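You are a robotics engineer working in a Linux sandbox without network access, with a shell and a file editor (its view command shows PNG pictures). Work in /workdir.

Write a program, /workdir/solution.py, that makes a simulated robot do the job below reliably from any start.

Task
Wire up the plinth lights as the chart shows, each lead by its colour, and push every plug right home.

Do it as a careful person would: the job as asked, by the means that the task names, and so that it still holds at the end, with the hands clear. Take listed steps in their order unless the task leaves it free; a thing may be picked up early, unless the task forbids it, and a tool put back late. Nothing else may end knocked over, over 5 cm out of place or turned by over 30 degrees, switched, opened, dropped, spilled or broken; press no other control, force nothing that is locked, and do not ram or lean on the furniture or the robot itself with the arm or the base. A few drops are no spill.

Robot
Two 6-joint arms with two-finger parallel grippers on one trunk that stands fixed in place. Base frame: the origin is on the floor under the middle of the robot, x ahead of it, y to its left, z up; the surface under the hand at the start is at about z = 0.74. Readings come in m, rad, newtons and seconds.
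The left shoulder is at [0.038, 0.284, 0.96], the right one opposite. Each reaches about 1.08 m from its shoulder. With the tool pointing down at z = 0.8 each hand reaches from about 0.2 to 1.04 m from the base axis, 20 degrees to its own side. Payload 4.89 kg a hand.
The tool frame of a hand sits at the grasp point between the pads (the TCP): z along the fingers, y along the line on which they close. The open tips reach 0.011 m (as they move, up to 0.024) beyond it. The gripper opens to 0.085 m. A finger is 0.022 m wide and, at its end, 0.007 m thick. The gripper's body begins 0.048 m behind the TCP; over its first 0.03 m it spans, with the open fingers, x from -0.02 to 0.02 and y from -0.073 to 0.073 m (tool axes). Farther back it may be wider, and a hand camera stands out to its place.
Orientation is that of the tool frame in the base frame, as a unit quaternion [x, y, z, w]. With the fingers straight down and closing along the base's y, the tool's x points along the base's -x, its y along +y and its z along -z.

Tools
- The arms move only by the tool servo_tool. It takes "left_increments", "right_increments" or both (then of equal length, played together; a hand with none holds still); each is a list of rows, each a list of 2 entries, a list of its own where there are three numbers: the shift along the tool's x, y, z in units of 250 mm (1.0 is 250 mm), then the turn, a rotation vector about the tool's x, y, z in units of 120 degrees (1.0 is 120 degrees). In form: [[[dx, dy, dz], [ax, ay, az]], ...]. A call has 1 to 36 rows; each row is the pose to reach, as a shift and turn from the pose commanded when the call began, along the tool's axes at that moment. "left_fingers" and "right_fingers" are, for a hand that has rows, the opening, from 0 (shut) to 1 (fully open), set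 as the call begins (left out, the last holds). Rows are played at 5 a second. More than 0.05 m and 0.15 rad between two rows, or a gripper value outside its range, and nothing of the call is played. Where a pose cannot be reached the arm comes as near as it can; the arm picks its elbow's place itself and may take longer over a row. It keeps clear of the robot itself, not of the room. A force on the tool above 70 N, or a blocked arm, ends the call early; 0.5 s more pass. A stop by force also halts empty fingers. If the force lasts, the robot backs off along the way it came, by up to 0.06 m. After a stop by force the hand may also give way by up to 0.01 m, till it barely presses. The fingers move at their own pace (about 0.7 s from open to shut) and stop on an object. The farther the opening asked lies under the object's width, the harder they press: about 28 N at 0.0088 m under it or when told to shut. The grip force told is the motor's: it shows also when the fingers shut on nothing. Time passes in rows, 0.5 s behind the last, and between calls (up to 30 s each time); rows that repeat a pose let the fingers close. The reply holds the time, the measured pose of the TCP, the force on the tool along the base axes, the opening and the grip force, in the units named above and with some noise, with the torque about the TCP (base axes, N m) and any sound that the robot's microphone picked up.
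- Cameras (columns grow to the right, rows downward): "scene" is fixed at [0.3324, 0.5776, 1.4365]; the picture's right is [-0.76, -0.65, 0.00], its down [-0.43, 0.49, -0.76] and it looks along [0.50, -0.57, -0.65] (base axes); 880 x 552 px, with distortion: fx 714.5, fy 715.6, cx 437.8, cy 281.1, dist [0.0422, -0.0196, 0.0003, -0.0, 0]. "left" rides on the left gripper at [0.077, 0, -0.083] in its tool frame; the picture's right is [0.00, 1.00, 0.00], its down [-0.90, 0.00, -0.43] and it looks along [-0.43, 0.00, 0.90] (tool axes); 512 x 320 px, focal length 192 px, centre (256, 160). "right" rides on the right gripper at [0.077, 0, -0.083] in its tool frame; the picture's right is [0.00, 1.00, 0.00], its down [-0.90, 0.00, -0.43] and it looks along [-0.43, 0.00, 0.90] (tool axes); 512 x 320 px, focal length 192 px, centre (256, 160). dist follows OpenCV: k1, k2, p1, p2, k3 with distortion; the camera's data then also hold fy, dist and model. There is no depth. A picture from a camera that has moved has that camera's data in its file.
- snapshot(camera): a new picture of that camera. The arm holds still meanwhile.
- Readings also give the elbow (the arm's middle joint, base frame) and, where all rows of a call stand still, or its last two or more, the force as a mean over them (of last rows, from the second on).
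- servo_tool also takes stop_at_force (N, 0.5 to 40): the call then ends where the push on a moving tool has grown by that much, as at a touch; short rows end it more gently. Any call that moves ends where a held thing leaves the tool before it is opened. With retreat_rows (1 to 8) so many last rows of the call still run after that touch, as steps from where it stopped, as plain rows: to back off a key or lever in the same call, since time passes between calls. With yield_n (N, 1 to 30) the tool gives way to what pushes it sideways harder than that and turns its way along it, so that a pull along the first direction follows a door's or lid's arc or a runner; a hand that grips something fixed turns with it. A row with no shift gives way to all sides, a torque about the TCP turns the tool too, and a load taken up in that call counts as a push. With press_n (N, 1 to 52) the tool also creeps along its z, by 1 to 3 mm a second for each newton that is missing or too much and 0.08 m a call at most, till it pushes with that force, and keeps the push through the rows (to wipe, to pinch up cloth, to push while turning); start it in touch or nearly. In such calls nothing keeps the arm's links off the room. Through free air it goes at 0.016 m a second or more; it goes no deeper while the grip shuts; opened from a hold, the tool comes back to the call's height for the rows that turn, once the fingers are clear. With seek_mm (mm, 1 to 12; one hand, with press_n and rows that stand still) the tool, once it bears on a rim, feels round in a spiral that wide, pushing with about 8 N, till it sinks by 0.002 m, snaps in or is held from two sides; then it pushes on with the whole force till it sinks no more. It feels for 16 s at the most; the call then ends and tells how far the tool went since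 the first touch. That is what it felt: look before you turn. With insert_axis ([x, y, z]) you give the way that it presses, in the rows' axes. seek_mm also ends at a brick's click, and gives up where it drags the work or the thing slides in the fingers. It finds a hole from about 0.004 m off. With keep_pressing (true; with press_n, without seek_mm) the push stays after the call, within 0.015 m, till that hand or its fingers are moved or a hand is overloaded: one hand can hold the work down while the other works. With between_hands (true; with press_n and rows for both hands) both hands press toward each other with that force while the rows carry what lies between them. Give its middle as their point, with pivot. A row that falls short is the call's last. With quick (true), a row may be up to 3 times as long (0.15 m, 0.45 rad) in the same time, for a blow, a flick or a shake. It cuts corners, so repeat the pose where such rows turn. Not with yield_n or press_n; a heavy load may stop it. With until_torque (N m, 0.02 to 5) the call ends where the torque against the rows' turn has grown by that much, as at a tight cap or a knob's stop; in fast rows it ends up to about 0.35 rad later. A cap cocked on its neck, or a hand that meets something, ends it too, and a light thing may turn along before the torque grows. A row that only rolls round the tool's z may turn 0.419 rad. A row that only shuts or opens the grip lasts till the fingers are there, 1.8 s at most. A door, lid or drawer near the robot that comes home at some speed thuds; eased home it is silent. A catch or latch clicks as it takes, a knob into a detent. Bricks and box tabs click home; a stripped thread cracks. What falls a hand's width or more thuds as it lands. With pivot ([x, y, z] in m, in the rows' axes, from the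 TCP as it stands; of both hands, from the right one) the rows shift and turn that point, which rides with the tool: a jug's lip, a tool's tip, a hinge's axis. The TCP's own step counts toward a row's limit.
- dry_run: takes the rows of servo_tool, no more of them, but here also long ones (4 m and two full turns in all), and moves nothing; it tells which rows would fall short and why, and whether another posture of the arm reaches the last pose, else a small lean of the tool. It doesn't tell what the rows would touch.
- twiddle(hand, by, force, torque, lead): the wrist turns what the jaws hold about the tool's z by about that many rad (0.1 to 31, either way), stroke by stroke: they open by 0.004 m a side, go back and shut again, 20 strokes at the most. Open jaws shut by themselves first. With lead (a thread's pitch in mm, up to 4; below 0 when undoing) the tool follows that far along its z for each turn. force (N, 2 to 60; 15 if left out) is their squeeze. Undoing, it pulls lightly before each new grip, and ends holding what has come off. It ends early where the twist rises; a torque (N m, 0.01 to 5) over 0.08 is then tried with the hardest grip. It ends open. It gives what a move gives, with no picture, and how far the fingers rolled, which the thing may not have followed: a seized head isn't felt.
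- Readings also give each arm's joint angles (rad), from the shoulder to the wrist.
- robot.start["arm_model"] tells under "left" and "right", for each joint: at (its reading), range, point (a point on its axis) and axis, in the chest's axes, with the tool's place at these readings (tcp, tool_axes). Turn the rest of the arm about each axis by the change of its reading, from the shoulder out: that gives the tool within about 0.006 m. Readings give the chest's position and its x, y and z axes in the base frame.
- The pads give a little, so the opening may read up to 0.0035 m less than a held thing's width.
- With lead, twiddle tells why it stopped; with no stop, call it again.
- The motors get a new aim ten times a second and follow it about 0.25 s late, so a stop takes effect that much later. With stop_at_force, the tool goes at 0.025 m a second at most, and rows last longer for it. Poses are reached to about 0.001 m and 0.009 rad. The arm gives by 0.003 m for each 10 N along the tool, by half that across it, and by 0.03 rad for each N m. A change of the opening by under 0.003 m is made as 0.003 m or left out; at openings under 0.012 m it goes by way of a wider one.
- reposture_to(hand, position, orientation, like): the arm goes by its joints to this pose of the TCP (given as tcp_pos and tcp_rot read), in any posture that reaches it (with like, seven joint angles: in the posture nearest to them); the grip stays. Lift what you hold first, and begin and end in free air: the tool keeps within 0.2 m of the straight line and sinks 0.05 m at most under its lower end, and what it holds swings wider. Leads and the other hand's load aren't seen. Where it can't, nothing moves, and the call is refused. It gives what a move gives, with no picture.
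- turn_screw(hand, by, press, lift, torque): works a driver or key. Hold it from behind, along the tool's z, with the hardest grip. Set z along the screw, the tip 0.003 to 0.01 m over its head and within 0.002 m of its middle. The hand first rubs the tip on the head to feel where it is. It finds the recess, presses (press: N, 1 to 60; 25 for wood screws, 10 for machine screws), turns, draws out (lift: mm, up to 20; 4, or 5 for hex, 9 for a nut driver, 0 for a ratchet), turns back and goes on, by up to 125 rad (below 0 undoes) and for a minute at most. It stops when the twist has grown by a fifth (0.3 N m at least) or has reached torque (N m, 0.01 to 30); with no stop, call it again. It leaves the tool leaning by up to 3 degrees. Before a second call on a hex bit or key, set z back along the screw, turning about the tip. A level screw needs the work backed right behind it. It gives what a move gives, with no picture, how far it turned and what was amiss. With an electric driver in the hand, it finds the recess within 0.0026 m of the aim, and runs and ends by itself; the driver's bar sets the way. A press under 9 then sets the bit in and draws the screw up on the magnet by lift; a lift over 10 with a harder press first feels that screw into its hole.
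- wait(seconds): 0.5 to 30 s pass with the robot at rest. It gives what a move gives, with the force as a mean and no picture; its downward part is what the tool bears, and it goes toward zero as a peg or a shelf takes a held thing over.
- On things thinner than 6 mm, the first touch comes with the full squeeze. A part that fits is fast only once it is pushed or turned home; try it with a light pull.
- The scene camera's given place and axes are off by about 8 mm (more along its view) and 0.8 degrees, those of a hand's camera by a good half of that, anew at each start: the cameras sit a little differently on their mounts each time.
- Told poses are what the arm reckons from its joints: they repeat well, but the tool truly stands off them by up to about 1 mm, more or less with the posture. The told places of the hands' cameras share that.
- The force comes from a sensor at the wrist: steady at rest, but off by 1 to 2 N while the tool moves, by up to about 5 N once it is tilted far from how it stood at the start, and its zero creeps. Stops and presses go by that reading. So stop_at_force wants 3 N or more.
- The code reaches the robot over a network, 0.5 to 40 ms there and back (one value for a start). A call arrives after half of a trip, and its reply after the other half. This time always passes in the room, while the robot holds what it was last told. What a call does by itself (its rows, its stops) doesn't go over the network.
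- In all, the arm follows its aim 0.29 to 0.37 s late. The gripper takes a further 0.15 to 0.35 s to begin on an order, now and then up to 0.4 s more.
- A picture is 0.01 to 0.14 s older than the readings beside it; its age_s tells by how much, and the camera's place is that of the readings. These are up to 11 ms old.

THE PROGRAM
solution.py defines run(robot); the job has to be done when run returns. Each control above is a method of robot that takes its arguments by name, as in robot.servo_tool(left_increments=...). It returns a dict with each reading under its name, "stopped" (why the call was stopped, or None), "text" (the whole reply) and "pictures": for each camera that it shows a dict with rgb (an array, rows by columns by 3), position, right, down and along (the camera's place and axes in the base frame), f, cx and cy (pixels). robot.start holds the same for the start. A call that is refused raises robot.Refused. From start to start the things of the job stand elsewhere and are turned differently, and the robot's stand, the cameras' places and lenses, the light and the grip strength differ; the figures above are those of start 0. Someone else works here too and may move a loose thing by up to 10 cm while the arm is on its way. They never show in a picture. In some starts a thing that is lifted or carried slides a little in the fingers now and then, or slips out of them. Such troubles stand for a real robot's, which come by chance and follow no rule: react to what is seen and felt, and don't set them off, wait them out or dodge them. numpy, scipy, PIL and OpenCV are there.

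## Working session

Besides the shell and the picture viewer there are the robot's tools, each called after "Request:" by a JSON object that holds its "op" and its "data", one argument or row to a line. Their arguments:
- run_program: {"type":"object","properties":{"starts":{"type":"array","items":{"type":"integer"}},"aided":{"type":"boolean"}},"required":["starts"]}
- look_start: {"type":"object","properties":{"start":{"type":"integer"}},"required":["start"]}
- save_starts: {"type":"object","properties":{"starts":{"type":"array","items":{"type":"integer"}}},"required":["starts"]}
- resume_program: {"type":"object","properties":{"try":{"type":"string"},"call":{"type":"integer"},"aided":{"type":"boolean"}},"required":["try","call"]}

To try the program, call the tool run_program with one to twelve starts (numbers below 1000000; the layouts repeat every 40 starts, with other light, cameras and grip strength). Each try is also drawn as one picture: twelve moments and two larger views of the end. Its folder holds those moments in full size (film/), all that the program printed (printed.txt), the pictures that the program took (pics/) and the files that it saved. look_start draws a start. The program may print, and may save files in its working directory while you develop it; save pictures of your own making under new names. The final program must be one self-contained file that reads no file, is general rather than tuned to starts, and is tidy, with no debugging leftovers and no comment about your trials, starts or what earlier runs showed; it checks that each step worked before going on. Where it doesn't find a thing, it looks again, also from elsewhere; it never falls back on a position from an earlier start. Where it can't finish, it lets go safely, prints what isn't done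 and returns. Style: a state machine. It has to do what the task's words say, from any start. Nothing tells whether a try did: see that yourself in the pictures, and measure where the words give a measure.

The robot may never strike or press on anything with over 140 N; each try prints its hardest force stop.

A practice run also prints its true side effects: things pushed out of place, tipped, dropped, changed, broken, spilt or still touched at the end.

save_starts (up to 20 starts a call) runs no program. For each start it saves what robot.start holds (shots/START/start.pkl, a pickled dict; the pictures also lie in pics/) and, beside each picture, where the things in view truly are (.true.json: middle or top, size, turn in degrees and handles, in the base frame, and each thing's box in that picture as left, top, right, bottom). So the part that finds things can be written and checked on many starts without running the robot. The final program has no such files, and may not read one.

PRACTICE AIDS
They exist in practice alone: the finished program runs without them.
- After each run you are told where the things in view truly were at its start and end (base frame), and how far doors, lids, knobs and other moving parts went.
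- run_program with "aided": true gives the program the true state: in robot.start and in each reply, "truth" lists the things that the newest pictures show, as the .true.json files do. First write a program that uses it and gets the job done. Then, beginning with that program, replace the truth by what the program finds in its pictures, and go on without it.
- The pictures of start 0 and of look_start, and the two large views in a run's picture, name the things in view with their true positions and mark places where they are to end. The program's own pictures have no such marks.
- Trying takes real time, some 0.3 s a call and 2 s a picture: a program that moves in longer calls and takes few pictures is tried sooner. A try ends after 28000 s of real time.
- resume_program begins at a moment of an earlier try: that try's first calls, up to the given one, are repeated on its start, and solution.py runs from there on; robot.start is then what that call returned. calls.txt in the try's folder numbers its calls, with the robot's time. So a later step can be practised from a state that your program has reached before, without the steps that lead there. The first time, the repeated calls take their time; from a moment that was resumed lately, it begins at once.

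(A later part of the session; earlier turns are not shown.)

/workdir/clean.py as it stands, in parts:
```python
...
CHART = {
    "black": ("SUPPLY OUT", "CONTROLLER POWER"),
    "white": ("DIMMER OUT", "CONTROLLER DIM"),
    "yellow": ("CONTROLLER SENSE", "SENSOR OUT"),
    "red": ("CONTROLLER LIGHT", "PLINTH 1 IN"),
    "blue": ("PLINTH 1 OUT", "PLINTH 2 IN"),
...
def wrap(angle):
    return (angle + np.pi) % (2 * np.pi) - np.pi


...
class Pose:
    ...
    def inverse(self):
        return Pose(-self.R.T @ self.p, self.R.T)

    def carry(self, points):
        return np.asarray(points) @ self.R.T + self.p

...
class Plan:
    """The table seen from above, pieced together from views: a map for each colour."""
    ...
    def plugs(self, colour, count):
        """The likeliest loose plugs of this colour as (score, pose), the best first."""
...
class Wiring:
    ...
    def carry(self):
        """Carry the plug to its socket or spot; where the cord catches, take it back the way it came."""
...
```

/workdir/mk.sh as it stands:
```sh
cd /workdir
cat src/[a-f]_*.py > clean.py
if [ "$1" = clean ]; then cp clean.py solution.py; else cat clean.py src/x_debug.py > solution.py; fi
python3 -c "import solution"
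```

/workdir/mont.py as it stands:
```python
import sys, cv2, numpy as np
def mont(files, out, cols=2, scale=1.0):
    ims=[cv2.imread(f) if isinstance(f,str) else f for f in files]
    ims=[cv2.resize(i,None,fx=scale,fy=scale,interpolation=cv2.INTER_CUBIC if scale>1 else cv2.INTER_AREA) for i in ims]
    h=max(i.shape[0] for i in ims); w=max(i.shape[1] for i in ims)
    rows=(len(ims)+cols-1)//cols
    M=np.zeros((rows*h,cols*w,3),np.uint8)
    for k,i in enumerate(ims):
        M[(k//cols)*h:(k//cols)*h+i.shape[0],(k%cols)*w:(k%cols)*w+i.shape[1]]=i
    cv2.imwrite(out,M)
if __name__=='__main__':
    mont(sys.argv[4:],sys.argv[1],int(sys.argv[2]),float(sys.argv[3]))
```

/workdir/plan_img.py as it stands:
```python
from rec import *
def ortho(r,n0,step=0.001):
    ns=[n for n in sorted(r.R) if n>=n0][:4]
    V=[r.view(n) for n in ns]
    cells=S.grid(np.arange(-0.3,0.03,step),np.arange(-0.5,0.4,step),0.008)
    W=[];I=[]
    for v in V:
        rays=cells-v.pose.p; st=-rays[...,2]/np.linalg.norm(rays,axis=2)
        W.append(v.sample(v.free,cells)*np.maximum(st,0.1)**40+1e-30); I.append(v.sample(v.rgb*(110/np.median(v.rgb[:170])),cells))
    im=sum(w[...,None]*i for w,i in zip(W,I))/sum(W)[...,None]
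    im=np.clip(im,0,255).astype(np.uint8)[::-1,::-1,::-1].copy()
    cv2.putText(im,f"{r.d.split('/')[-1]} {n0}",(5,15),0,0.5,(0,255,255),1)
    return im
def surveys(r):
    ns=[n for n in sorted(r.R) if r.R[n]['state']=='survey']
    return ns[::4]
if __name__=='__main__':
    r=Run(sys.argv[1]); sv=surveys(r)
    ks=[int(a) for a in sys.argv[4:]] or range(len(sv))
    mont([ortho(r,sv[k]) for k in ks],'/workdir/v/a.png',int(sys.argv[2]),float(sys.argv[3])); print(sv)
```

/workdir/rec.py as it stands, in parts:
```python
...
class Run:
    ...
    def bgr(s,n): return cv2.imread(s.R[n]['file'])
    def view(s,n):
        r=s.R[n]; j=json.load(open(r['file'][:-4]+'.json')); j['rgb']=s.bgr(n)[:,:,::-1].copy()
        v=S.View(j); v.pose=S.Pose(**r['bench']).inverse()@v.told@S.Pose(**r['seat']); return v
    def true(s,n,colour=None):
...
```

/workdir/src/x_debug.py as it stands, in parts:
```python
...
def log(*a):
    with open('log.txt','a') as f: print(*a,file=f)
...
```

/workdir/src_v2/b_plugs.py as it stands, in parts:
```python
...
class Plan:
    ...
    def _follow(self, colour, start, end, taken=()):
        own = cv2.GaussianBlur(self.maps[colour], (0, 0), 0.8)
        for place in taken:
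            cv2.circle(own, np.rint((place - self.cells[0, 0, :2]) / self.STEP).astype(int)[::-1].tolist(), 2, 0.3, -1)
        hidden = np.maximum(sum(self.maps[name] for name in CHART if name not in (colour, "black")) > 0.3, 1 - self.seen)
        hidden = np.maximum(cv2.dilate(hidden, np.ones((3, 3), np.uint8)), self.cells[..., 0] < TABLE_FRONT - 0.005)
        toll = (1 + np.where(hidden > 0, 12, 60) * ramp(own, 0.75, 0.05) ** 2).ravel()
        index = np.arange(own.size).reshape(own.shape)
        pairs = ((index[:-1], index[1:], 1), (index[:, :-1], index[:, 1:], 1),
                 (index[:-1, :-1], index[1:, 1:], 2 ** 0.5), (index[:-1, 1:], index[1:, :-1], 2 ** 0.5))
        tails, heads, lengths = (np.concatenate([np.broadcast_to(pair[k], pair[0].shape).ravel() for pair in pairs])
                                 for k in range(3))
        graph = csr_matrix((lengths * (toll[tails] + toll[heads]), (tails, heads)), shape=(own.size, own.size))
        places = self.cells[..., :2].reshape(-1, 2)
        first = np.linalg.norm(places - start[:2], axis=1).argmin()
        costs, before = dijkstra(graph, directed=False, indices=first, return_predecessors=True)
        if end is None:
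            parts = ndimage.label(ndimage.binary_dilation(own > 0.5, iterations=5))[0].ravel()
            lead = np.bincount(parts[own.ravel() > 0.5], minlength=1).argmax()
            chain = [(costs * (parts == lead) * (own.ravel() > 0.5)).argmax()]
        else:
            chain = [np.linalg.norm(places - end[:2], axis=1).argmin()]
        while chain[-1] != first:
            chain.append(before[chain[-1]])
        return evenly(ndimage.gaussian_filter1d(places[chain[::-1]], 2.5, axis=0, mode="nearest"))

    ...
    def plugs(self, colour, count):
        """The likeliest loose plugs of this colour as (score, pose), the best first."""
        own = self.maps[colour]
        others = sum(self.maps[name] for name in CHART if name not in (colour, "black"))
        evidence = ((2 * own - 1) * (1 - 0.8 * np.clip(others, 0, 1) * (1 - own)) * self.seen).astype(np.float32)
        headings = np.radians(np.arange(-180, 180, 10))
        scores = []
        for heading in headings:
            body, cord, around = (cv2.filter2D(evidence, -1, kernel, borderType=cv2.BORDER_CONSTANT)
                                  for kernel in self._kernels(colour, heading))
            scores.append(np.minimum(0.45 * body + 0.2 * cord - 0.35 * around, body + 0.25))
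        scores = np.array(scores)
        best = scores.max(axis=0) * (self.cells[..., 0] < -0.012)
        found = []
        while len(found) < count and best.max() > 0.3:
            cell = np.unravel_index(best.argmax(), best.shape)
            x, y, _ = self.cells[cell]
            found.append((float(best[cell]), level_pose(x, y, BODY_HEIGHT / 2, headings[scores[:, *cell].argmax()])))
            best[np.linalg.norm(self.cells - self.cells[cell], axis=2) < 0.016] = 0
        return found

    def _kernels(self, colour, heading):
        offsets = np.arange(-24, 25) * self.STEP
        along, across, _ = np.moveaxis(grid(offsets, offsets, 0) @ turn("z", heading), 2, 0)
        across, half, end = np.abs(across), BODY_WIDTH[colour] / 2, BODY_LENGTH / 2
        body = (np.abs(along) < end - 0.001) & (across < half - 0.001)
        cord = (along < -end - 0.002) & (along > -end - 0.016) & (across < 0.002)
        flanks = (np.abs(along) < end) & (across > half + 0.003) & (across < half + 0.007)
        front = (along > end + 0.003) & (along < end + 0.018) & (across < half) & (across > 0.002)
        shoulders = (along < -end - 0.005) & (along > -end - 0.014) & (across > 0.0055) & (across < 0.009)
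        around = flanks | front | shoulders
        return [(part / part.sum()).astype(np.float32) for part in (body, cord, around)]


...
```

```bash
cd /workdir && python3 odd.py '015*' | cut -c1-215
```

```text
== 015_start2 16 episodes 
  16 yellow -> [-104, -241.1] -15deg right plug [-109, -153] 20deg | surv insp gras carr put_ |  |  [[0,0,2]] cost 0.5 
  40 black -> SUPPLY OUT left plug [-85, 182] 30deg | surv insp gras carr ente push | SEEK snap |  [[0,0,2]] cost 0.0 
  74 black -> POWER left plug [-90, 46] -40deg | surv insp gras carr ente push | SEEK snap |  [[-6,0,2]] cost 1.2 
  275 green -> PLINTH 2 OUT right plug [-85, -209] 30deg | surv insp gras carr ente push | SEEK |  [[10,0,5],[0,0,5]] cost 1.3 
  312 green -> PLINTH 2 OUT right plug [-14, -268] 0deg | rese push pull put_ |  |  
  490 black -> POWER left plug [-14, 124] 0deg | veri rese push |  |  bla:2.2/0.23
== 015_start4 13 episodes 
  397 black -> POWER left plug [-14, 124] 0deg | veri rese push |  |  bla:3.8/0.25
== 015_start5 22 episodes Not done: the white plug is not home in DIMMER OUT.
  110 white -> DIMMER OUT left plug [-40, 328] 30deg | surv insp |  | misfit 0.16 
  126 white -> DIMMER OUT left plug [-40, 328] 30deg | surv insp |  | misfit 0.15 
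  368 green -> PLINTH 2 OUT right plug [-45, -191] 30deg | surv insp |  | misfit 0.10 
  384 green -> PLINTH 2 OUT right plug [-45, -191] 30deg tug [-142, -247] -> [-197, -342] | surv tug |  |  
  430 white -> DIMMER OUT left plug [-40, 328] 30deg | surv insp |  | misfit 0.15 
  446 white -> DIMMER OUT left plug [-40, 328] 30deg | surv insp |  | misfit 0.16 
  462 white -> DIMMER OUT left plug [-40, 328] 30deg | surv insp |  | misfit 0.14 
  478 white -> DIMMER OUT left plug [-40, 328] 30deg | surv insp |  | misfit 0.14 
  494 white -> DIMMER OUT left plug [-40, 328] 30deg | surv insp |  | misfit 0.18 
  510 choose[516-515] -> VERIFY (0.0s) | surv veri rese push |  |  bla:12.3/0.2 bla:5.6/0.23
  536 black -> SUPPLY OUT left plug [-14, 315] 0deg | veri rese push |  |  
== 015_start6 16 episodes 
  80 white -> DIM left plug [-147, 230] 10deg | surv insp gras |  |  [[44,0,2],[44,0,2],[0,0,2]] cost 9.6 
  323 green -> PLINTH 2 OUT right plug [-142, -170] -10deg tug [-187, -250] -> [-159, -387] | surv tug |  |  
  434 white -> DIMMER OUT left plug [-14, 233] 0deg | veri rese push |  |  whi:1.2/0.17
  454 black -> POWER left plug [-14, 124] 0deg | veri rese push |  |  whi:1.4/0.17 bla:3.9/0.24
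== 015_start7 12 episodes 
== 015_start8 13 episodes 
  403 black -> POWER left plug [-14, 124] 0deg | veri rese push |  |  bla:5.8/0.22
== 015_start9 20 episodes 
  80 red -> PLINTH 1 IN right plug [-102, -9] 0deg | surv insp gras carr ente push | SEEK snap |  [[0,0,2]] cost 0.0 
  182 black -> POWER left plug [-54, 52] -50deg | surv insp |  | misfit 0.16 
  198 black -> POWER left plug [-54, 52] -50deg tug [-92, 103] -> [-163, 150] | surv tug |  |  
  244 yellow -> SENSE left plug [-132, -68] -30deg | surv insp gras carr |  |  [[0,-23,15],[0,0,15],[0,0,5]] back 0.035 cost 2.7 
  400 yellow -> SENSE left plug [-133, -68] -30deg tug [-198, -33] -> [-248, -1] | surv tug |  |  
  479 white -> DIM left plug [-14, 162] 0deg | veri rese push |  |  
  490 red -> LIGHT left plug [-14, 86] 0deg | veri rese push |  |  
  501 black -> POWER left plug [-14, 124] 0deg | veri rese push |  |  
  512 red -> PLINTH 1 IN right plug [-14, -94] 0deg | veri rese push |  |  
== 015_start10 20 episodes 
  79 white -> DIM left plug [-75, 241] -170deg tug [-106, 233] -> [-144, 219] | surv tug |  |  
  94 white -> DIM left plug [-102, 242] -150deg tug [-132, 228] -> [-143, 189] | surv tug |  |  
  236 yellow -> [-4.2, -173] -70deg right plug [-175, -41] -70deg | surv surv insp gras carr | MISSING |  [[0,0,2]] cost 0.0 
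  268 red -> [-100.3, 24.9] -60deg left plug [-67, 61] -20deg | surv surv insp surv surv insp surv surv insp gras carr ente push | MISSING snap | misfit 0.10 
  473 blue -> PLINTH 2 IN right plug [-90, -353] -60deg tug [-154, -241] -> [-162, -101] | surv tug |  |  
  520 red -> LIGHT left plug [-14, 86] 0deg | veri rese push |  |  
  531 yellow -> SENSE left plug [-14, 48] 0deg | veri rese push |  |  
  542 black -> POWER left plug [-14, 124] 0deg | veri rese push |  |  bla:5.5/0.22 blu:0.8/0.07
  562 blue -> PLINTH 2 IN right plug [-14, -216] 0deg | veri rese push |  |  
== 015_start11 15 episodes 
  205 yellow -> SENSE right plug [-69, -65] -10deg | surv insp gras carr ente push | SEEK snap |  [[0,7,16],[0,0,16],[0,0,2]] cost 0.9 
  333 green -> PLINTH 3 IN right plug [-45, -285] 0deg | surv insp gras carr ente push | SEEK snap |  [[0,0,2]] cost 0.0 
  369 green -> PLINTH 2 OUT right plug [-37, -215] 10deg | surv insp |  | misfit 0.16 
  385 green -> PLINTH 2 OUT right plug [-40, -215] 20deg tug [-123, -248] -> [-221, -297] | surv tug |  |  
  400 green -> PLINTH 2 OUT right plug [-204, -341] 100deg | surv insp gras carr ente push | SEEK snap |  [[0,0,2]] cost 0.0 
  435 black -> POWER left plug [-14, 124] 0deg | veri rese push |  |  bla:3.8/0.24
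== 015_start12 13 episodes 
  309 yellow -> SENSOR OUT right plug [-57, -146] -50deg | surv insp gras carr ente push | SEEK snap |  [[0,0,2]] cost 0.0 
  374 blue -> PLINTH 2 IN right plug [-145, -299] 0deg tug [-190, -287] -> [-215, -255] | surv tug |  |  
== 015_start14 13 episodes 
  405 black -> POWER left plug [-14, 124] 0deg | veri rese push |  |  bla:7.6/0.22
== 015_start15 21 episodes 
  238 yellow -> SENSOR OUT left plug [-48, -113] -30deg | surv insp |  | misfit 0.09 
  254 yellow -> SENSOR OUT left plug [-48, -113] -30deg tug [-104, 40] -> [-70, 18] | surv tug |  |  
  269 yellow -> SENSOR OUT left plug [-46, -113] -30deg | surv insp |  | misfit 0.10 
  347 green -> PLINTH 3 IN right plug [-54, -264] 0deg | surv insp gras carr ente push | SEEK snap |  [[0,0,2]] cost 0.0 
  379 green -> PLINTH 2 OUT right plug [-55, -197] 30deg | surv insp |  | misfit 0.10 
  395 green -> PLINTH 2 OUT right plug [-57, -197] 30deg tug [-140, -247] -> [-224, -318] | surv tug |  |  
  442 yellow -> SENSOR OUT left plug [-46, -113] -30deg tug [-126, 22] -> [-70, 43] | surv tug |  |  
  457 yellow -> SENSOR OUT right plug [-43, -110] -60deg | surv insp |  | misfit 0.12 
  473 yellow -> SENSOR OUT left plug [-43, -110] -60deg tug [-89, -43] -> [-137, 27] | surv tug |  |  
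  519 black -> POWER left plug [-14, 124] 0deg | veri rese push |  |  bla:5.9/0.23
```

```bash
cd /workdir && python3 t9.py 015_start5:16 015_start5:80 015_start5:110 015_start5:430 2>&1 | cut -c1-200; grep -E "^(choose|survey)" runs/015_start5/log.txt | head -12 | cut -c1-160
```

```text
015_start5:16 INSPECT ('black', 'SUPPLY OUT', 'left') [] 3.9
015_start5:80 INSPECT ('white', 'CONTROLLER DIM', 'left') [] 3.3
015_start5:110 INSPECT ('white', 'DIMMER OUT', 'left') [] 3.3
015_start5:430 INSPECT ('white', 'DIMMER OUT', 'left') [] 1.2
survey[16-21] -> CHOOSE (3.9s) blu>gre
choose[22-21] -> INSPECT (0.1s) black -> SUPPLY OUT left lean 0.15 plug [-42.0, 221.5] -10deg
survey[47-52] -> CHOOSE (3.7s) bla>whi blu>gre yel>red
choose[53-52] -> INSPECT (0.0s) black -> CONTROLLER POWER left lean 0.15 plug [-58.5, 149.5] -30deg
survey[79-84] -> CHOOSE (3.1s) bla>whi blu>gre yel>red
choose[85-84] -> INSPECT (0.0s) white -> CONTROLLER DIM left lean 0.15 plug [-46.5, 259.0] 0deg
survey[110-115] -> CHOOSE (3.0s) blu>gre yel>red
choose[116-115] -> INSPECT (0.0s) white -> DIMMER OUT left lean 0.15 plug [-40.5, 328.0] 30deg
survey[126-131] -> CHOOSE (2.8s) blu>gre yel>red
choose[132-131] -> INSPECT (0.0s) white -> DIMMER OUT left lean 0.15 plug [-40.5, 328.0] 30deg
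survey[142-147] -> CHOOSE (2.8s) blu>gre yel>red
choose[148-147] -> INSPECT (0.0s) yellow -> CONTROLLER SENSE left lean 0.15 plug [-169.5, 22.0] 0deg
```

View /workdir/v/a.png

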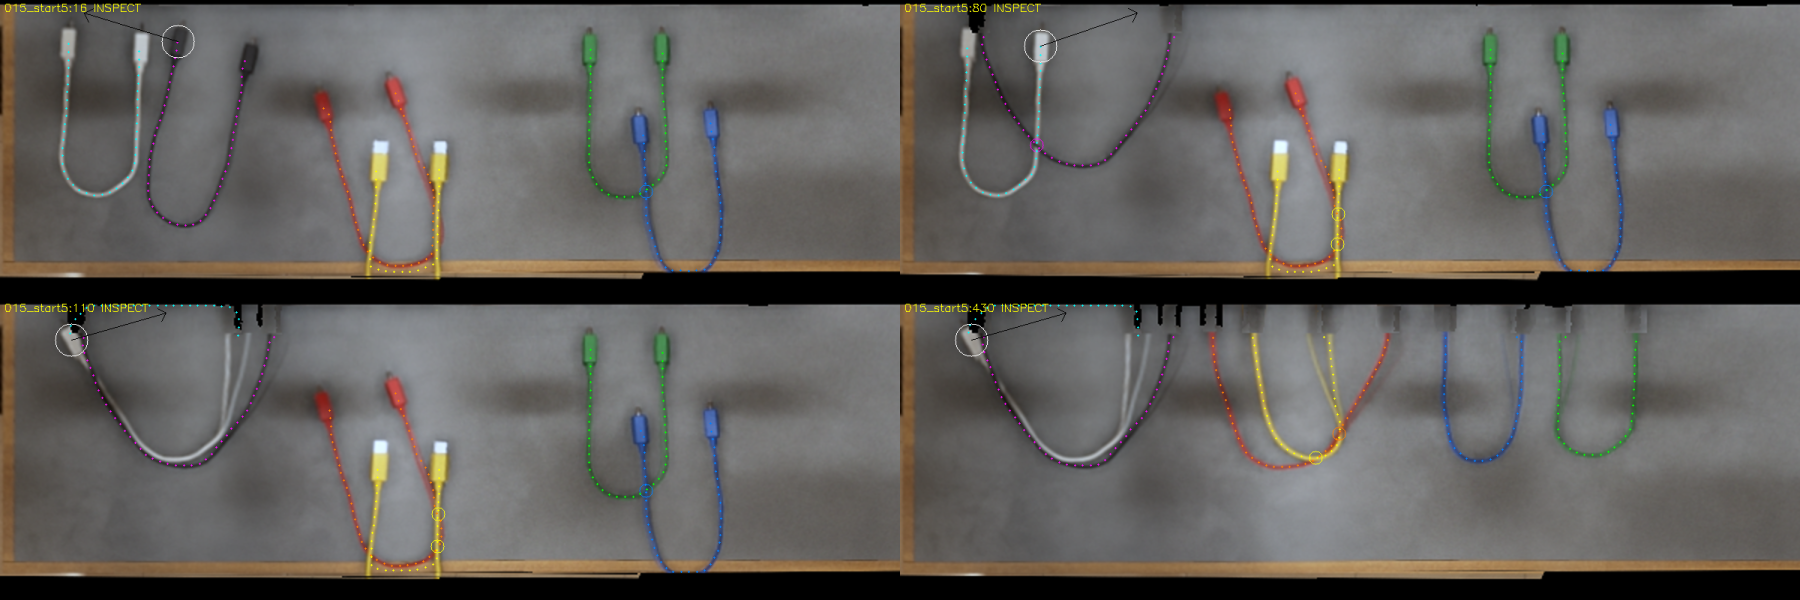

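```bash
cd /workdir && python3 t9.py 015_start10:16 015_start10:79 015_start10:204 015_start10:236 015_start10:268 015_start10:330 2>&1 | cut -c1-200; grep -E "^(choose|survey|inspect|carry)" runs/015_start10/log.txt | awk -F'[][-]' '$2>190 && $2<345' | cut -c1-170
```

```text
015_start10:16 INSPECT ('black', 'SUPPLY OUT', 'left') [] 3.9
015_start10:79 TUG ('white', 'CONTROLLER DIM', 'left') [] 3.5
015_start10:204 INSPECT ('red', 'CONTROLLER LIGHT', 'left') [] 2.9
015_start10:236 TUG ('red', 'PLINTH 1 IN', 'left') ['red'] 2.8
015_start10:268 TUG ('red', 'PLINTH 1 IN', 'left') ['red'] 2.7
015_start10:330 INSPECT ('red', None, 'left') ['yellow', 'blue'] 2.8
carry[192-194] -> ENTER (0.0s) 
survey[205-210] -> CHOOSE (2.8s) 
choose[211-210] -> INSPECT (0.0s) red -> CONTROLLER LIGHT left lean 0.15 plug [-64.5, -12.5] 10deg
inspect[211-218] -> GRASP (1.2s) plug [-67.1, -14.1] 8deg misfit 0.09 open 0.022 route [[0, 0, 2]] back 0.000 cost 0.0
carry[224-225] -> ENTER (0.0s) 
survey[236-241] -> SURVEY (2.6s) red>yel MISSING ['red']
survey[242-247] -> CHOOSE (2.7s) red>yel yel>red
choose[248-247] -> INSPECT (0.0s) yellow -> [-4.2, -173.5] -70deg right lean 0.15 plug [-175.5, -41.0] -70deg
inspect[248-255] -> GRASP (1.3s) plug [-176.4, -41.9] -72deg misfit 0.10 open 0.024 route [[0, 0, 2]] back 0.000 cost 0.0
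carry[261-265] -> RELEASE (0.1s) 
survey[268-273] -> SURVEY (2.7s) red>yel MISSING ['red']
survey[274-279] -> CHOOSE (2.9s) red>yel yel>red
choose[280-279] -> INSPECT (0.1s) red -> [-100.3, 24.9] -60deg left lean 0.15 plug [-67.5, 61.0] -20deg
inspect[280-285] -> SURVEY (0.3s) misfit 0.10
survey[286-291] -> SURVEY (2.8s) red>yel MISSING ['red']
survey[292-297] -> CHOOSE (2.7s) red>yel yel>red
choose[298-297] -> INSPECT (0.1s) red -> [-100.4, 24.9] -60deg left lean 0.15 plug [-67.5, 61.0] -20deg
inspect[298-303] -> SURVEY (0.3s) misfit 0.10
survey[304-309] -> SURVEY (2.7s) red>yel MISSING ['red']
survey[310-315] -> CHOOSE (2.8s) red>yel yel>red
choose[316-315] -> INSPECT (0.1s) yellow -> SENSOR OUT right lean 0.15 plug [-174.0, -41.0] -70deg
inspect[316-323] -> GRASP (1.3s) plug [-175.6, -42.3] -73deg misfit 0.10 open 0.024 route [[0, 0, 2]] back 0.000 cost 0.0
carry[329-331] -> ENTER (0.0s) 
survey[344-349] -> CHOOSE (2.3s) red>yel yel>red
```

View /workdir/v/a.png

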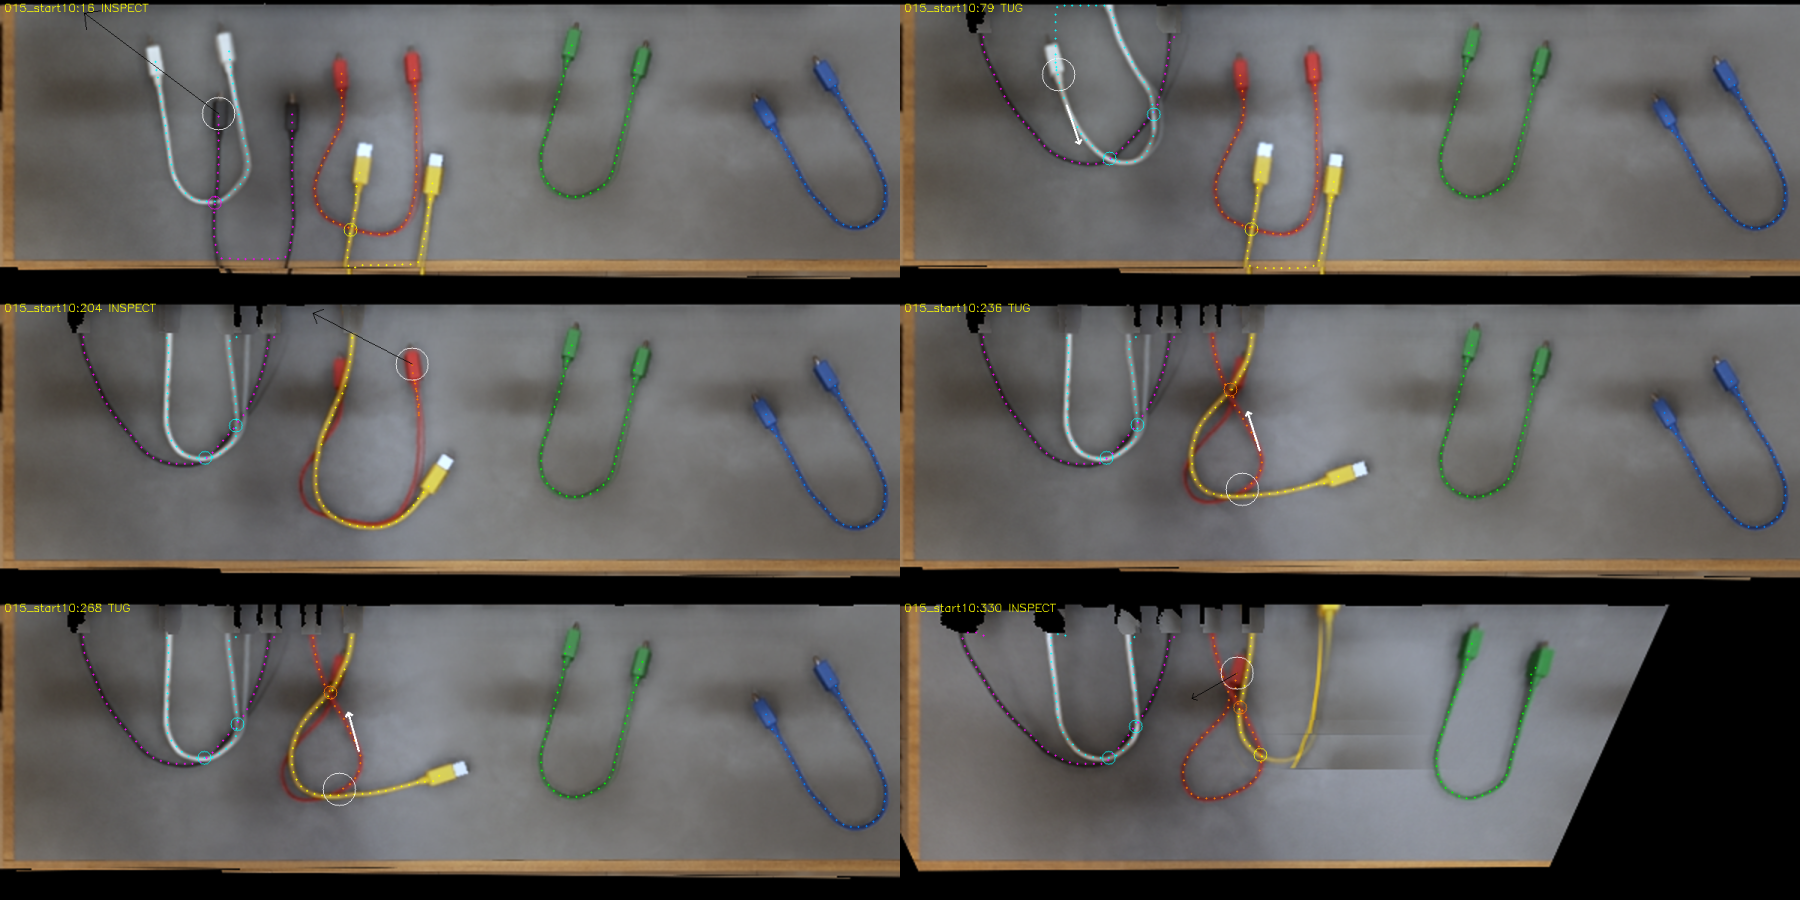

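```bash
cd /workdir && show(){ awk -v a=$2 -v b=$3 '{n=0; if (match($0,/[0-9]+/)) n=substr($0,RSTART,RLENGTH)+0; if (n>=a && n<=b) print}' runs/015_start$1/log.txt | cut -c1-190; }; show 12 322 341; grep verify runs/015_start12/log.txt; echo; show 2 289 326
```

```text
    322 look true [-57.2, -143.3, 6.0] yaw -49 tilt 90 true-est [0.0, 0.3, -0.5]
    323 t=545 tcp [-61.4, -139.1, 77.1] F [-0.1, -0.3, 0.3] w 24.7 g 0.0   
    324 t=549 tcp [-60.9, -139.9, 27.1] F [-0.5, -0.2, 0.7] w 24.7 g 0.1   
    325 t=550 tcp [-60.9, -139.9, 27.1] F [-0.4, -0.2, 0.7] w 16.8 g 0.0   
    326 t=553 tcp [-60.9, -139.9, 27.2] F [-0.5, -0.3, 0.9] w 14.9 g 42.0   
    327 look true [-57.2, -144.3, 7.0] yaw -49 tilt 90 true-est [0.3, -0.5, 0.5]
grasp[323-327] -> CARRY (0.0s) 
    328 t=560 tcp [-65.1, -20.3, 80.9] F [0.1, 0.1, 0.0] w 15.1 g 43.3   
    329 t=561 tcp [-64.8, -21.1, 80.4] F [0.2, -0.1, 0.4] w 15.1 g 42.6   
    330 look true [-60.1, -21.8, 60.0] yaw 0 tilt 90 true-est [-0.5, -0.8, 0.3]
carry[328-330] -> ENTER (0.0s) 
    331 t=564 tcp [-42.2, -21.1, 68.1] F [-0.3, -0.2, 0.5] w 14.9 g 42.7   
    332 t=567 tcp [-32.1, -21.4, 69.1] F [-0.6, 0.2, -0.1] w 14.9 g 42.8  TOUCH  
    333 look true [-27.1, -21.8, 48.0] yaw 0 tilt 90 true-est [-0.2, -0.4, -0.4]
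    334 t=568 tcp [-37.0, -20.8, 68.2] F [-0.2, 0.6, 0.4] w 14.9 g 42.9   
    335 t=570 tcp [-36.2, -20.7, 54.1] F [-0.0, 0.2, 0.3] w 14.9 g 43.3   
    336 t=572 tcp [-30.2, -21.0, 54.5] F [-0.2, 0.6, 1.7] w 14.9 g 42.9  TOUCH  
    337 t=578 tcp [-20.5, -20.9, 55.3] F [-1.1, -0.1, 0.1] w 14.9 g 42.7  it sank and bears again, or is held from two sides  SEEK
enter[331-337] -> PUSH (0.1s) 
    338 t=581 tcp [-19.0, -20.5, 55.1] F [-1.8, -0.5, 2.3] w 14.9 g 42.9  TOUCH ['heard: snap'] 
    339 look true [-15.1, -20.8, 35.0] yaw 0 tilt 88 true-est [-0.6, -0.2, 0.8]
push[338-339] -> RELEASE (0.0s) 
    340 t=583 tcp [-19.0, -20.5, 55.1] F [-0.5, 0.1, 0.4] w 23.5 g 0.0   
    341 t=586 tcp [-29.2, -20.1, 110.2] F [-0.1, -0.1, 0.2] w 23.5 g 0.0   
release[340-341] -> SURVEY (0.0s) 
verify[422-430] -> FINISH (0.7s) bla:-0.2/0.12 whi:-0.5/0.1 whi:-0.8/0.11 bla:-0.6/0.21 red:-0.7/0.08 yel:-1.6/0.09 yel:-0.4/0.08 red:-0.3/0.08 blu:-0.4/0.07 blu:-0.4/0.07 gre:-0.7/0.08 gre:-0.4/0.09

    289 t=527 tcp [-82.5, -207.0, 80.5] F [0.3, -0.4, 1.2] w 22.1 g 0.0   
    290 t=532 tcp [-91.1, -211.6, 29.9] F [0.7, 0.1, 0.2] w 22.1 g 0.0   
    291 t=533 tcp [-91.1, -211.6, 29.9] F [0.2, 0.2, 0.5] w 15.0 g 0.1   
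    292 t=535 tcp [-91.1, -211.6, 29.9] F [0.4, -0.1, 0.3] w 12.9 g 32.8   
grasp[289-293] -> CARRY (0.0s) 
    294 t=541 tcp [-65.0, -267.9, 83.2] F [-0.1, 0.2, 0.6] w 13.3 g 32.9   
carry[294-295] -> ENTER (0.0s) 
    296 t=544 tcp [-38.7, -268.2, 71.5] F [-0.4, -0.0, 0.7] w 12.9 g 32.4   
    297 t=547 tcp [-28.4, -267.7, 71.1] F [-0.3, -0.1, 0.3] w 12.9 g 32.5  TOUCH  
    299 t=548 tcp [-33.5, -267.7, 71.6] F [0.2, 0.4, 0.5] w 12.9 g 32.6   
    300 t=550 tcp [-32.8, -268.6, 57.7] F [0.3, -0.2, 0.5] w 12.9 g 33.0   
    301 t=551 tcp [-32.2, -267.9, 57.7] F [-0.5, -0.3, 0.5] w 12.9 g 33.0   
    302 t=554 tcp [-27.0, -267.5, 57.0] F [-0.3, -0.2, 0.6] w 12.9 g 32.8  TOUCH  
    303 t=566 tcp [-23.3, -267.7, 58.9] F [-1.2, -0.6, -0.5] w 12.9 g 32.2  it sank and bears again, or is held from two sides  SEEK
enter[296-303] -> PUSH (0.1s) 
    304 t=568 tcp [-22.0, -267.4, 59.0] F [-1.4, -0.2, 0.3] w 12.9 g 32.4  TOUCH  
    305 t=571 tcp [-21.6, -267.4, 59.0] F [-3.8, -1.0, 0.2] w 12.9 g 32.9  TOUCH  
    306 t=576 tcp [-12.6, -267.7, 58.0] F [-36.8, -3.2, 4.7] w 13.3 g 33.1   
push[304-307] -> RELEASE (0.0s) 
    308 t=579 tcp [-12.7, -267.8, 58.0] F [-0.4, 0.2, 0.2] w 24.1 g 0.2   
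    309 t=580 tcp [-12.6, -267.7, 58.3] F [-0.5, 0.3, 0.6] w 24.1 g 0.1  TOUCH  
    310 t=582 tcp [-25.2, -260.6, 55.5] F [0.0, -0.1, 0.0] w 24.1 g 0.0  TOUCH  
    311 t=585 tcp [-34.5, -260.6, 109.6] F [0.2, -0.1, 0.6] w 24.1 g 0.1   
release[308-311] -> RESEAT (0.0s) 
    312 t=587 tcp [-26.3, -267.8, 119.6] F [-0.3, 0.8, 0.6] w 20.7 g 0.0   
    313 t=589 tcp [-25.4, -268.2, 104.2] F [0.0, -0.2, 0.3] w 20.7 g 0.0   
    314 t=592 tcp [-25.3, -268.4, 54.5] F [-0.2, 0.3, 0.5] w 20.7 g 0.1   
    315 t=594 tcp [-25.4, -268.0, 54.6] F [0.1, 0.7, 0.7] w 15.0 g 0.2   
    316 t=597 tcp [-25.4, -268.0, 54.7] F [-0.3, 0.5, 0.6] w 13.3 g 32.9   
reseat[312-317] -> PUSH (0.0s) green -> PLINTH 2 OUT right lean 0.15 plug [-14.0, -268.0] 0deg
    318 t=599 tcp [-25.3, -268.0, 54.8] F [-2.1, -0.5, 2.2] w 13.3 g 32.5  TOUCH  
    319 t=603 tcp [-20.8, -267.8, 53.5] F [-1.0, -0.6, 2.9] w 12.9 g 33.2  TOUCH  
push[318-320] -> PULL_OUT (0.0s) 
    321 t=604 tcp [-20.8, -267.8, 53.4] F [0.2, -0.8, 3.2] w 12.9 g 33.0   
    322 t=611 tcp [-50.9, -268.1, 52.8] F [0.1, 0.5, 0.2] w 12.9 g 32.5   
pull_out[321-322] -> PUT_DOWN (0.0s) 
    323 t=617 tcp [-96.2, -273.1, 32.5] F [0.2, 0.5, 1.3] w 12.9 g 32.8  TOUCH  
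put_down[323-323] -> RELEASE (0.0s) 
    324 t=619 tcp [-96.2, -273.1, 32.5] F [-0.3, 0.3, 0.7] w 24.1 g 0.1   
    325 t=623 tcp [-106.5, -273.4, 109.9] F [0.0, 0.0, -0.2] w 24.1 g 0.1   
release[324-325] -> SURVEY (0.0s) 
survey[326-331] -> CHOOSE (2.2s) gre>blu
```

```bash
cd /workdir && cat > crop.py <<'EOF'
import sys,cv2,numpy as np
from rec import *
r=Run(sys.argv[1]); ims=[]
for n in map(int,sys.argv[2:]):
    n=min(r.R,key=lambda k:abs(k-n))
    im=r.bgr(n); im=np.clip(im.astype(float)*min(2.5,130/np.median(im[:170])),0,255).astype(np.uint8)[100:260,176:336]
    im=cv2.resize(im[::-1,::-1],None,fx=2.5,fy=2.5,interpolation=cv2.INTER_CUBIC)
    cv2.putText(im,f"{n} {r.R[n]['state']}",(5,20),0,0.6,(0,255,255),1); ims.append(im)
mont(ims,'/workdir/v/a.png',4,1.0)
EOF
python3 crop.py 015_start2 288 293 295 298 307 317 320 345
```

```text
(no output)
```

View /workdir/v/a.png

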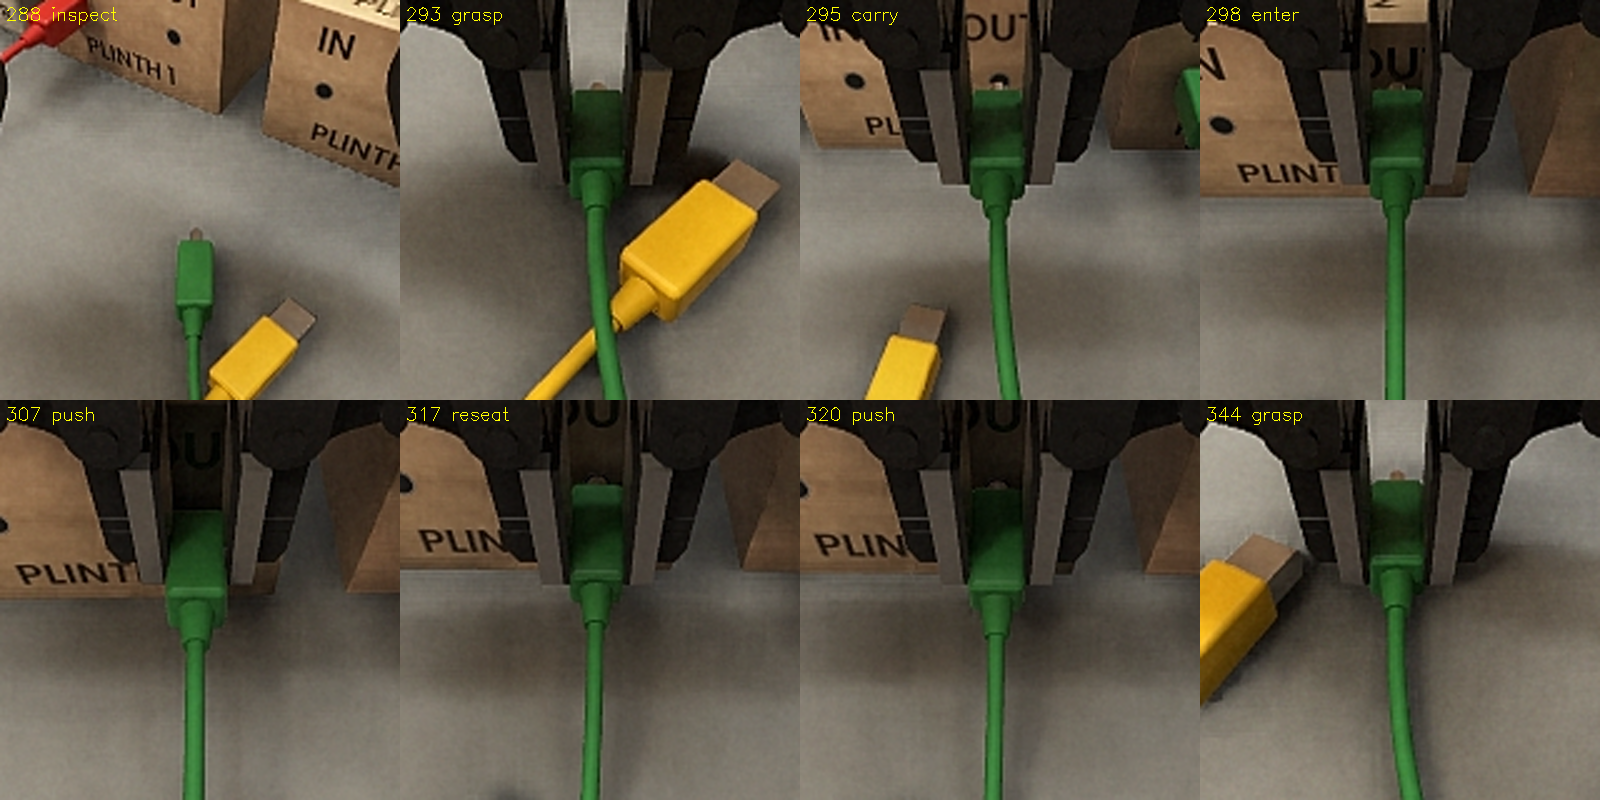

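```bash
cd /workdir && for d in runs/015_*; do echo -n "${d#runs/015_start} "; grep -h "^verify" $d/log.txt | grep ":" | tail -1 | sed 's/.*s) //; s/[a-z]*://g'; done | column -t; for d in runs/015_*; do grep -h -A1 "heard: snap" $d/log.txt | grep "look true" ; done | awk '{print $4,$6,$10}' | tr -d '[],' | awk '{printf "%d %d %s\n", $1-0.5,$2+0.5,$3}' | sort | uniq -c | sort -k1nr | head -20
```

```text
     37 -14 34 90
     24 -14 34 89
     10 -13 34 90
     10 -14 35 90
      7 -14 33 90
      4 -13 35 89
      3 -13 34 91
      3 -13 35 90
      3 -14 36 90
      2 -14 33 89
      2 -14 35 88
      2 -14 35 89
      2 -15 34 90
      2 -15 35 88
      1 -13 34 89
      1 -13 35 88
      1 -13 35 92
      1 -14 32 92
      1 -14 34 91
      1 -14 35 91bash: column: command not found
```

```bash
cd /workdir && for d in runs/015_*; do echo -n "${d#runs/015_start} "; grep -h "^verify" $d/log.txt | grep ":" | tail -1 | sed 's/.*s) //; s/[a-z]*://g'; done
```

```text
10 -0.1/0.1 -0.1/0.1 -0.9/0.09 4.6/0.22 -0.2/0.08 -0.8/0.08 -0.6/0.08 -0.6/0.09 -0.3/0.07 -0.3/0.07 -0.7/0.08 -0.7/0.08
11 -0.2/0.1 -0.3/0.1 -0.5/0.08 5.2/0.22 -0.6/0.08 -0.4/0.09 -0.9/0.08 -1.0/0.08 -0.8/0.07 -0.7/0.07 -0.2/0.08 -0.1/0.08
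12 -0.2/0.12 -0.5/0.1 -0.8/0.11 -0.6/0.21 -0.7/0.08 -1.6/0.09 -0.4/0.08 -0.3/0.08 -0.4/0.07 -0.4/0.07 -0.7/0.08 -0.4/0.09
14 -0.0/0.11 0.0/0.1 -0.4/0.1 9.3/0.21 -0.6/0.09 -1.2/0.08 -0.6/0.08 -0.3/0.08 -0.1/0.07 -0.6/0.07 -0.4/0.08 -0.3/0.08
15 0.3/0.11 0.1/0.11 -0.9/0.1 5.3/0.23 -0.8/0.08 -1.2/0.08 -0.3/0.08 -0.5/0.09 -0.7/0.07 -0.6/0.07 -0.7/0.08 -0.4/0.08
2 -0.2/0.1 -0.1/0.09 -0.9/0.09 4.9/0.22 -1.1/0.08 -1.3/0.08 -0.5/0.09 0.1/0.09 -0.4/0.08 -0.4/0.07 -0.6/0.09 -0.5/0.09
4 -0.3/0.11 0.1/0.13 0.2/0.1 5.1/0.24 -0.3/0.09 -0.9/0.09 -0.4/0.08 -0.5/0.09 -0.4/0.07 -0.3/0.07 -0.9/0.08 -0.8/0.08
5 12.4/0.21 -0.0/0.09 7.7/0.22 -1.1/0.07 -1.1/0.08 -0.5/0.09 -1.0/0.08 -0.3/0.07 -0.5/0.07 -0.1/0.08 -0.4/0.08
6 -0.3/0.12 1.4/0.17 -0.9/0.11 -0.9/0.21 -1.0/0.09 -1.4/0.09 -0.5/0.09 -0.5/0.08 -0.4/0.07 -0.5/0.07 -0.4/0.09 -0.4/0.09
7 -1.0/0.12 -0.2/0.1 -0.8/0.11 -0.5/0.16 -1.5/0.08 -1.6/0.09 -1.6/0.08 -1.5/0.08 -0.3/0.07 -0.5/0.07 -0.1/0.08 -0.0/0.08
8 -0.2/0.11 -0.4/0.11 -0.6/0.1 8.3/0.23 -1.1/0.08 -1.3/0.08 -0.7/0.08 -0.5/0.08 -0.3/0.07 -0.3/0.07 -0.8/0.08 -0.7/0.08
9 0.0/0.09 -0.0/0.11 -0.8/0.1 6.8/0.23 -1.0/0.08 -1.3/0.08 -0.4/0.08 -0.5/0.09 -0.6/0.07 -0.6/0.07 -0.7/0.08 -0.9/0.09
```

```bash
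cd /workdir && nproc && cat > surv.py <<'EOF'
import os; os.environ['OMP_NUM_THREADS']='1'; os.environ['OPENBLAS_NUM_THREADS']='1'
from rec import *
import re,multiprocessing as mp
cv2.setNumThreads(1)
def surveys(pat):
    out=[]
    for d in sorted(glob.glob('/workdir/runs/'+pat)):
        for l in open(d+'/log.txt'):
            m=re.match(r'survey\[(\d+)-(\d+)',l)
            if m: out.append((d.split('/')[-1],int(m[1]),int(m[2])))
    return out
def load(s):
    d,a,b=s; r=Run(d); ns=[k for k in sorted(r.R) if a<=k<=b]
    empty=set(r.R[ns[0]]['empty']); views=[r.view(k) for k in ns]
    T={}
    for k in ns:
        for c,p,yaw,t in r.true(k):
            if p[2]<0.026 and not any(np.linalg.norm(p-q)<0.01 for q,_ in T.get(c,[])): T.setdefault(c,[]).append((p,yaw))
    return r,views,empty,T
def one(s):
    r,views,empty,T=load(s)
    P=S.Plan(views,(-0.3,0.0),(-0.5,0.4),[k for k in S.SOCKETS if k not in empty]); out=[]
    for c,ks in S.CHART.items():
        w=sum(k in empty for k in ks)
        if w and len(T.get(c,[]))==w:
            F=P.plugs(c,w+1)
            row=[]
            for sc,p in F:
                q,yaw=min(T[c],key=lambda t:np.linalg.norm(t[0][:2]-p.p[:2]))
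                row.append((sc,np.linalg.norm(q[:2]-p.p[:2]),abs(S.wrap(yaw-p.heading)),p.p[:2]))
            out.append((s,c,w,row))
    return out
if __name__=='__main__':
    with mp.Pool() as pool: R=sum(pool.map(one,surveys(sys.argv[1])),[])
    pickle.dump(R,open('surv.pkl','wb'))
    good=[x[0] for s,c,w,row in R for x in row if x[1]<0.012 and x[2]<0.6]
    bad=[x[0] for s,c,w,row in R for x in row if not(x[1]<0.012 and x[2]<0.6)]
    print(len(R),'true',np.percentile(good,[0,1,2,5,25,50]).round(2),'false',np.percentile(bad,[50,90,95,99,100]).round(2))
    k=0
    for s,c,w,row in R:
        if len(row)<w or any(not(x[1]<0.012 and x[2]<0.6 and x[0]>0.55) for x in row[:w]):
            k+=1
            if k<25: print(s[:2],c,w,[(round(x[0],2),round(x[1]*1000),round(x[2]*57)) for x in row])
    print('bad',k)
EOF
time python3 surv.py '015*' 2>&1 | cut -c1-160
```

```text
2
470 true [0.36 0.65 0.68 0.78 0.91 0.95] false [0.7  0.75 0.76 0.77 0.78]
('015_start10', 79) white 2 [(0.96, 3, 5), (0.72, 15, 174), (0.4, 232, 25)]
('015_start10', 94) white 2 [(0.99, 1, 1), (0.69, 15, 178), (0.67, 12, 4)]
('015_start10', 205) red 2 [(0.92, 2, 2), (0.74, 14, 177), (0.52, 3, 2)]
('015_start10', 236) red 1 [(0.49, 38, 172), (0.45, 21, 7)]
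('015_start10', 268) red 1 [(0.45, 37, 26), (0.36, 5, 16)]
('015_start10', 286) red 1 [(0.45, 34, 145), (0.37, 5, 16)]
('015_start10', 304) red 1 [(0.41, 37, 26), (0.38, 6, 16)]
('015_start2', 212) yellow 2 [(0.92, 1, 5), (0.69, 16, 164), (0.61, 2, 4)]
('015_start2', 361) blue 2 [(0.96, 2, 5), (0.7, 18, 174), (0.69, 2, 5)]
('015_start2', 394) blue 2 [(0.95, 2, 5), (0.71, 16, 174), (0.68, 2, 5)]
('015_start2', 426) blue 2 [(0.96, 2, 5), (0.7, 16, 174), (0.67, 2, 5)]
('015_start4', 48) black 2 [(0.88, 3, 4), (0.75, 14, 173), (0.65, 3, 5)]
('015_start4', 79) black 2 [(0.89, 3, 4), (0.69, 14, 173), (0.65, 4, 5)]
('015_start4', 206) yellow 2 [(0.93, 3, 2), (0.69, 15, 177), (0.68, 4, 2)]
('015_start5', 174) red 2 [(0.93, 0, 0), (0.66, 16, 179), (0.57, 5, 4)]
('015_start9', 213) black 1 [(0.76, 7, 161), (0.66, 10, 18)]
('015_start9', 301) blue 2 [(0.96, 1, 2), (0.69, 18, 177), (0.56, 2, 2)]
bad 17
real	2m37.145s
user	5m1.788s
sys	0m1.932s
```

```bash
cd /workdir && python3 - <<'EOF'
def sub(f,a,b,n=1):
    s=open(f).read(); assert s.count(a)>=1,(f,a); open(f,'w').write(s.replace(a,b,n))
B='src/b_plugs.py'
sub(B,"""            body, cord, around = (cv2.filter2D(evidence, -1, kernel, borderType=cv2.BORDER_CONSTANT)
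                                  for kernel in self._kernels(colour, heading))
""","""            fore, aft, cord, around = (cv2.filter2D(evidence, -1, kernel, borderType=cv2.BORDER_CONSTANT)
                                       for kernel in self._kernels(colour, heading))
            body = 0.25 * (fore + aft) + 0.5 * np.minimum(fore, aft)
""")
sub(B,"""            best[np.linalg.norm(self.cells - self.cells[cell], axis=2) < 0.016] = 0
""","""            along, across, _ = np.abs(np.moveaxis(found[-1][1].inverse().carry(self.cells), 2, 0))
            best[(along < 0.028) & (across < 0.012)] = 0
""")
sub(B,"for part in (body, cord, around)]","for part in (body & (along >= 0), body & (along <= 0), cord, around)]")
sub(B,"""        toll = (1 + np.where(hidden > 0, 12, 60)""","""        toll = (1 + np.where((hidden > 0) & (self.cells[..., 0] < -0.015), 12, 60)""")
EOF
sh mk.sh; time python3 surv.py '015*' 2>&1 | cut -c1-160
```

```text
470 true [0.35 0.62 0.67 0.78 0.9  0.95] false [0.36 0.48 0.52 0.58 0.63]
('015_start10', 79) white 2 [(0.95, 2, 5), (0.36, 230, 16), (0.32, 290, 16)]
('015_start10', 205) red 2 [(0.91, 1, 2), (0.5, 5, 2)]
('015_start10', 236) red 1 [(0.47, 34, 172)]
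('015_start10', 268) red 1 [(0.39, 34, 145), (0.35, 4, 16)]
('015_start10', 286) red 1 [(0.44, 34, 145), (0.37, 4, 16)]
('015_start10', 304) red 1 [(0.37, 6, 16), (0.34, 34, 54)]
('015_start2', 212) yellow 2 [(0.92, 1, 5), (0.55, 2, 4)]
('015_start5', 174) red 2 [(0.92, 2, 0), (0.49, 12, 4)]
('015_start9', 301) blue 2 [(0.96, 1, 2), (0.52, 2, 2)]
bad 9
real	3m12.491s
user	6m15.036s
sys	0m1.903s
```

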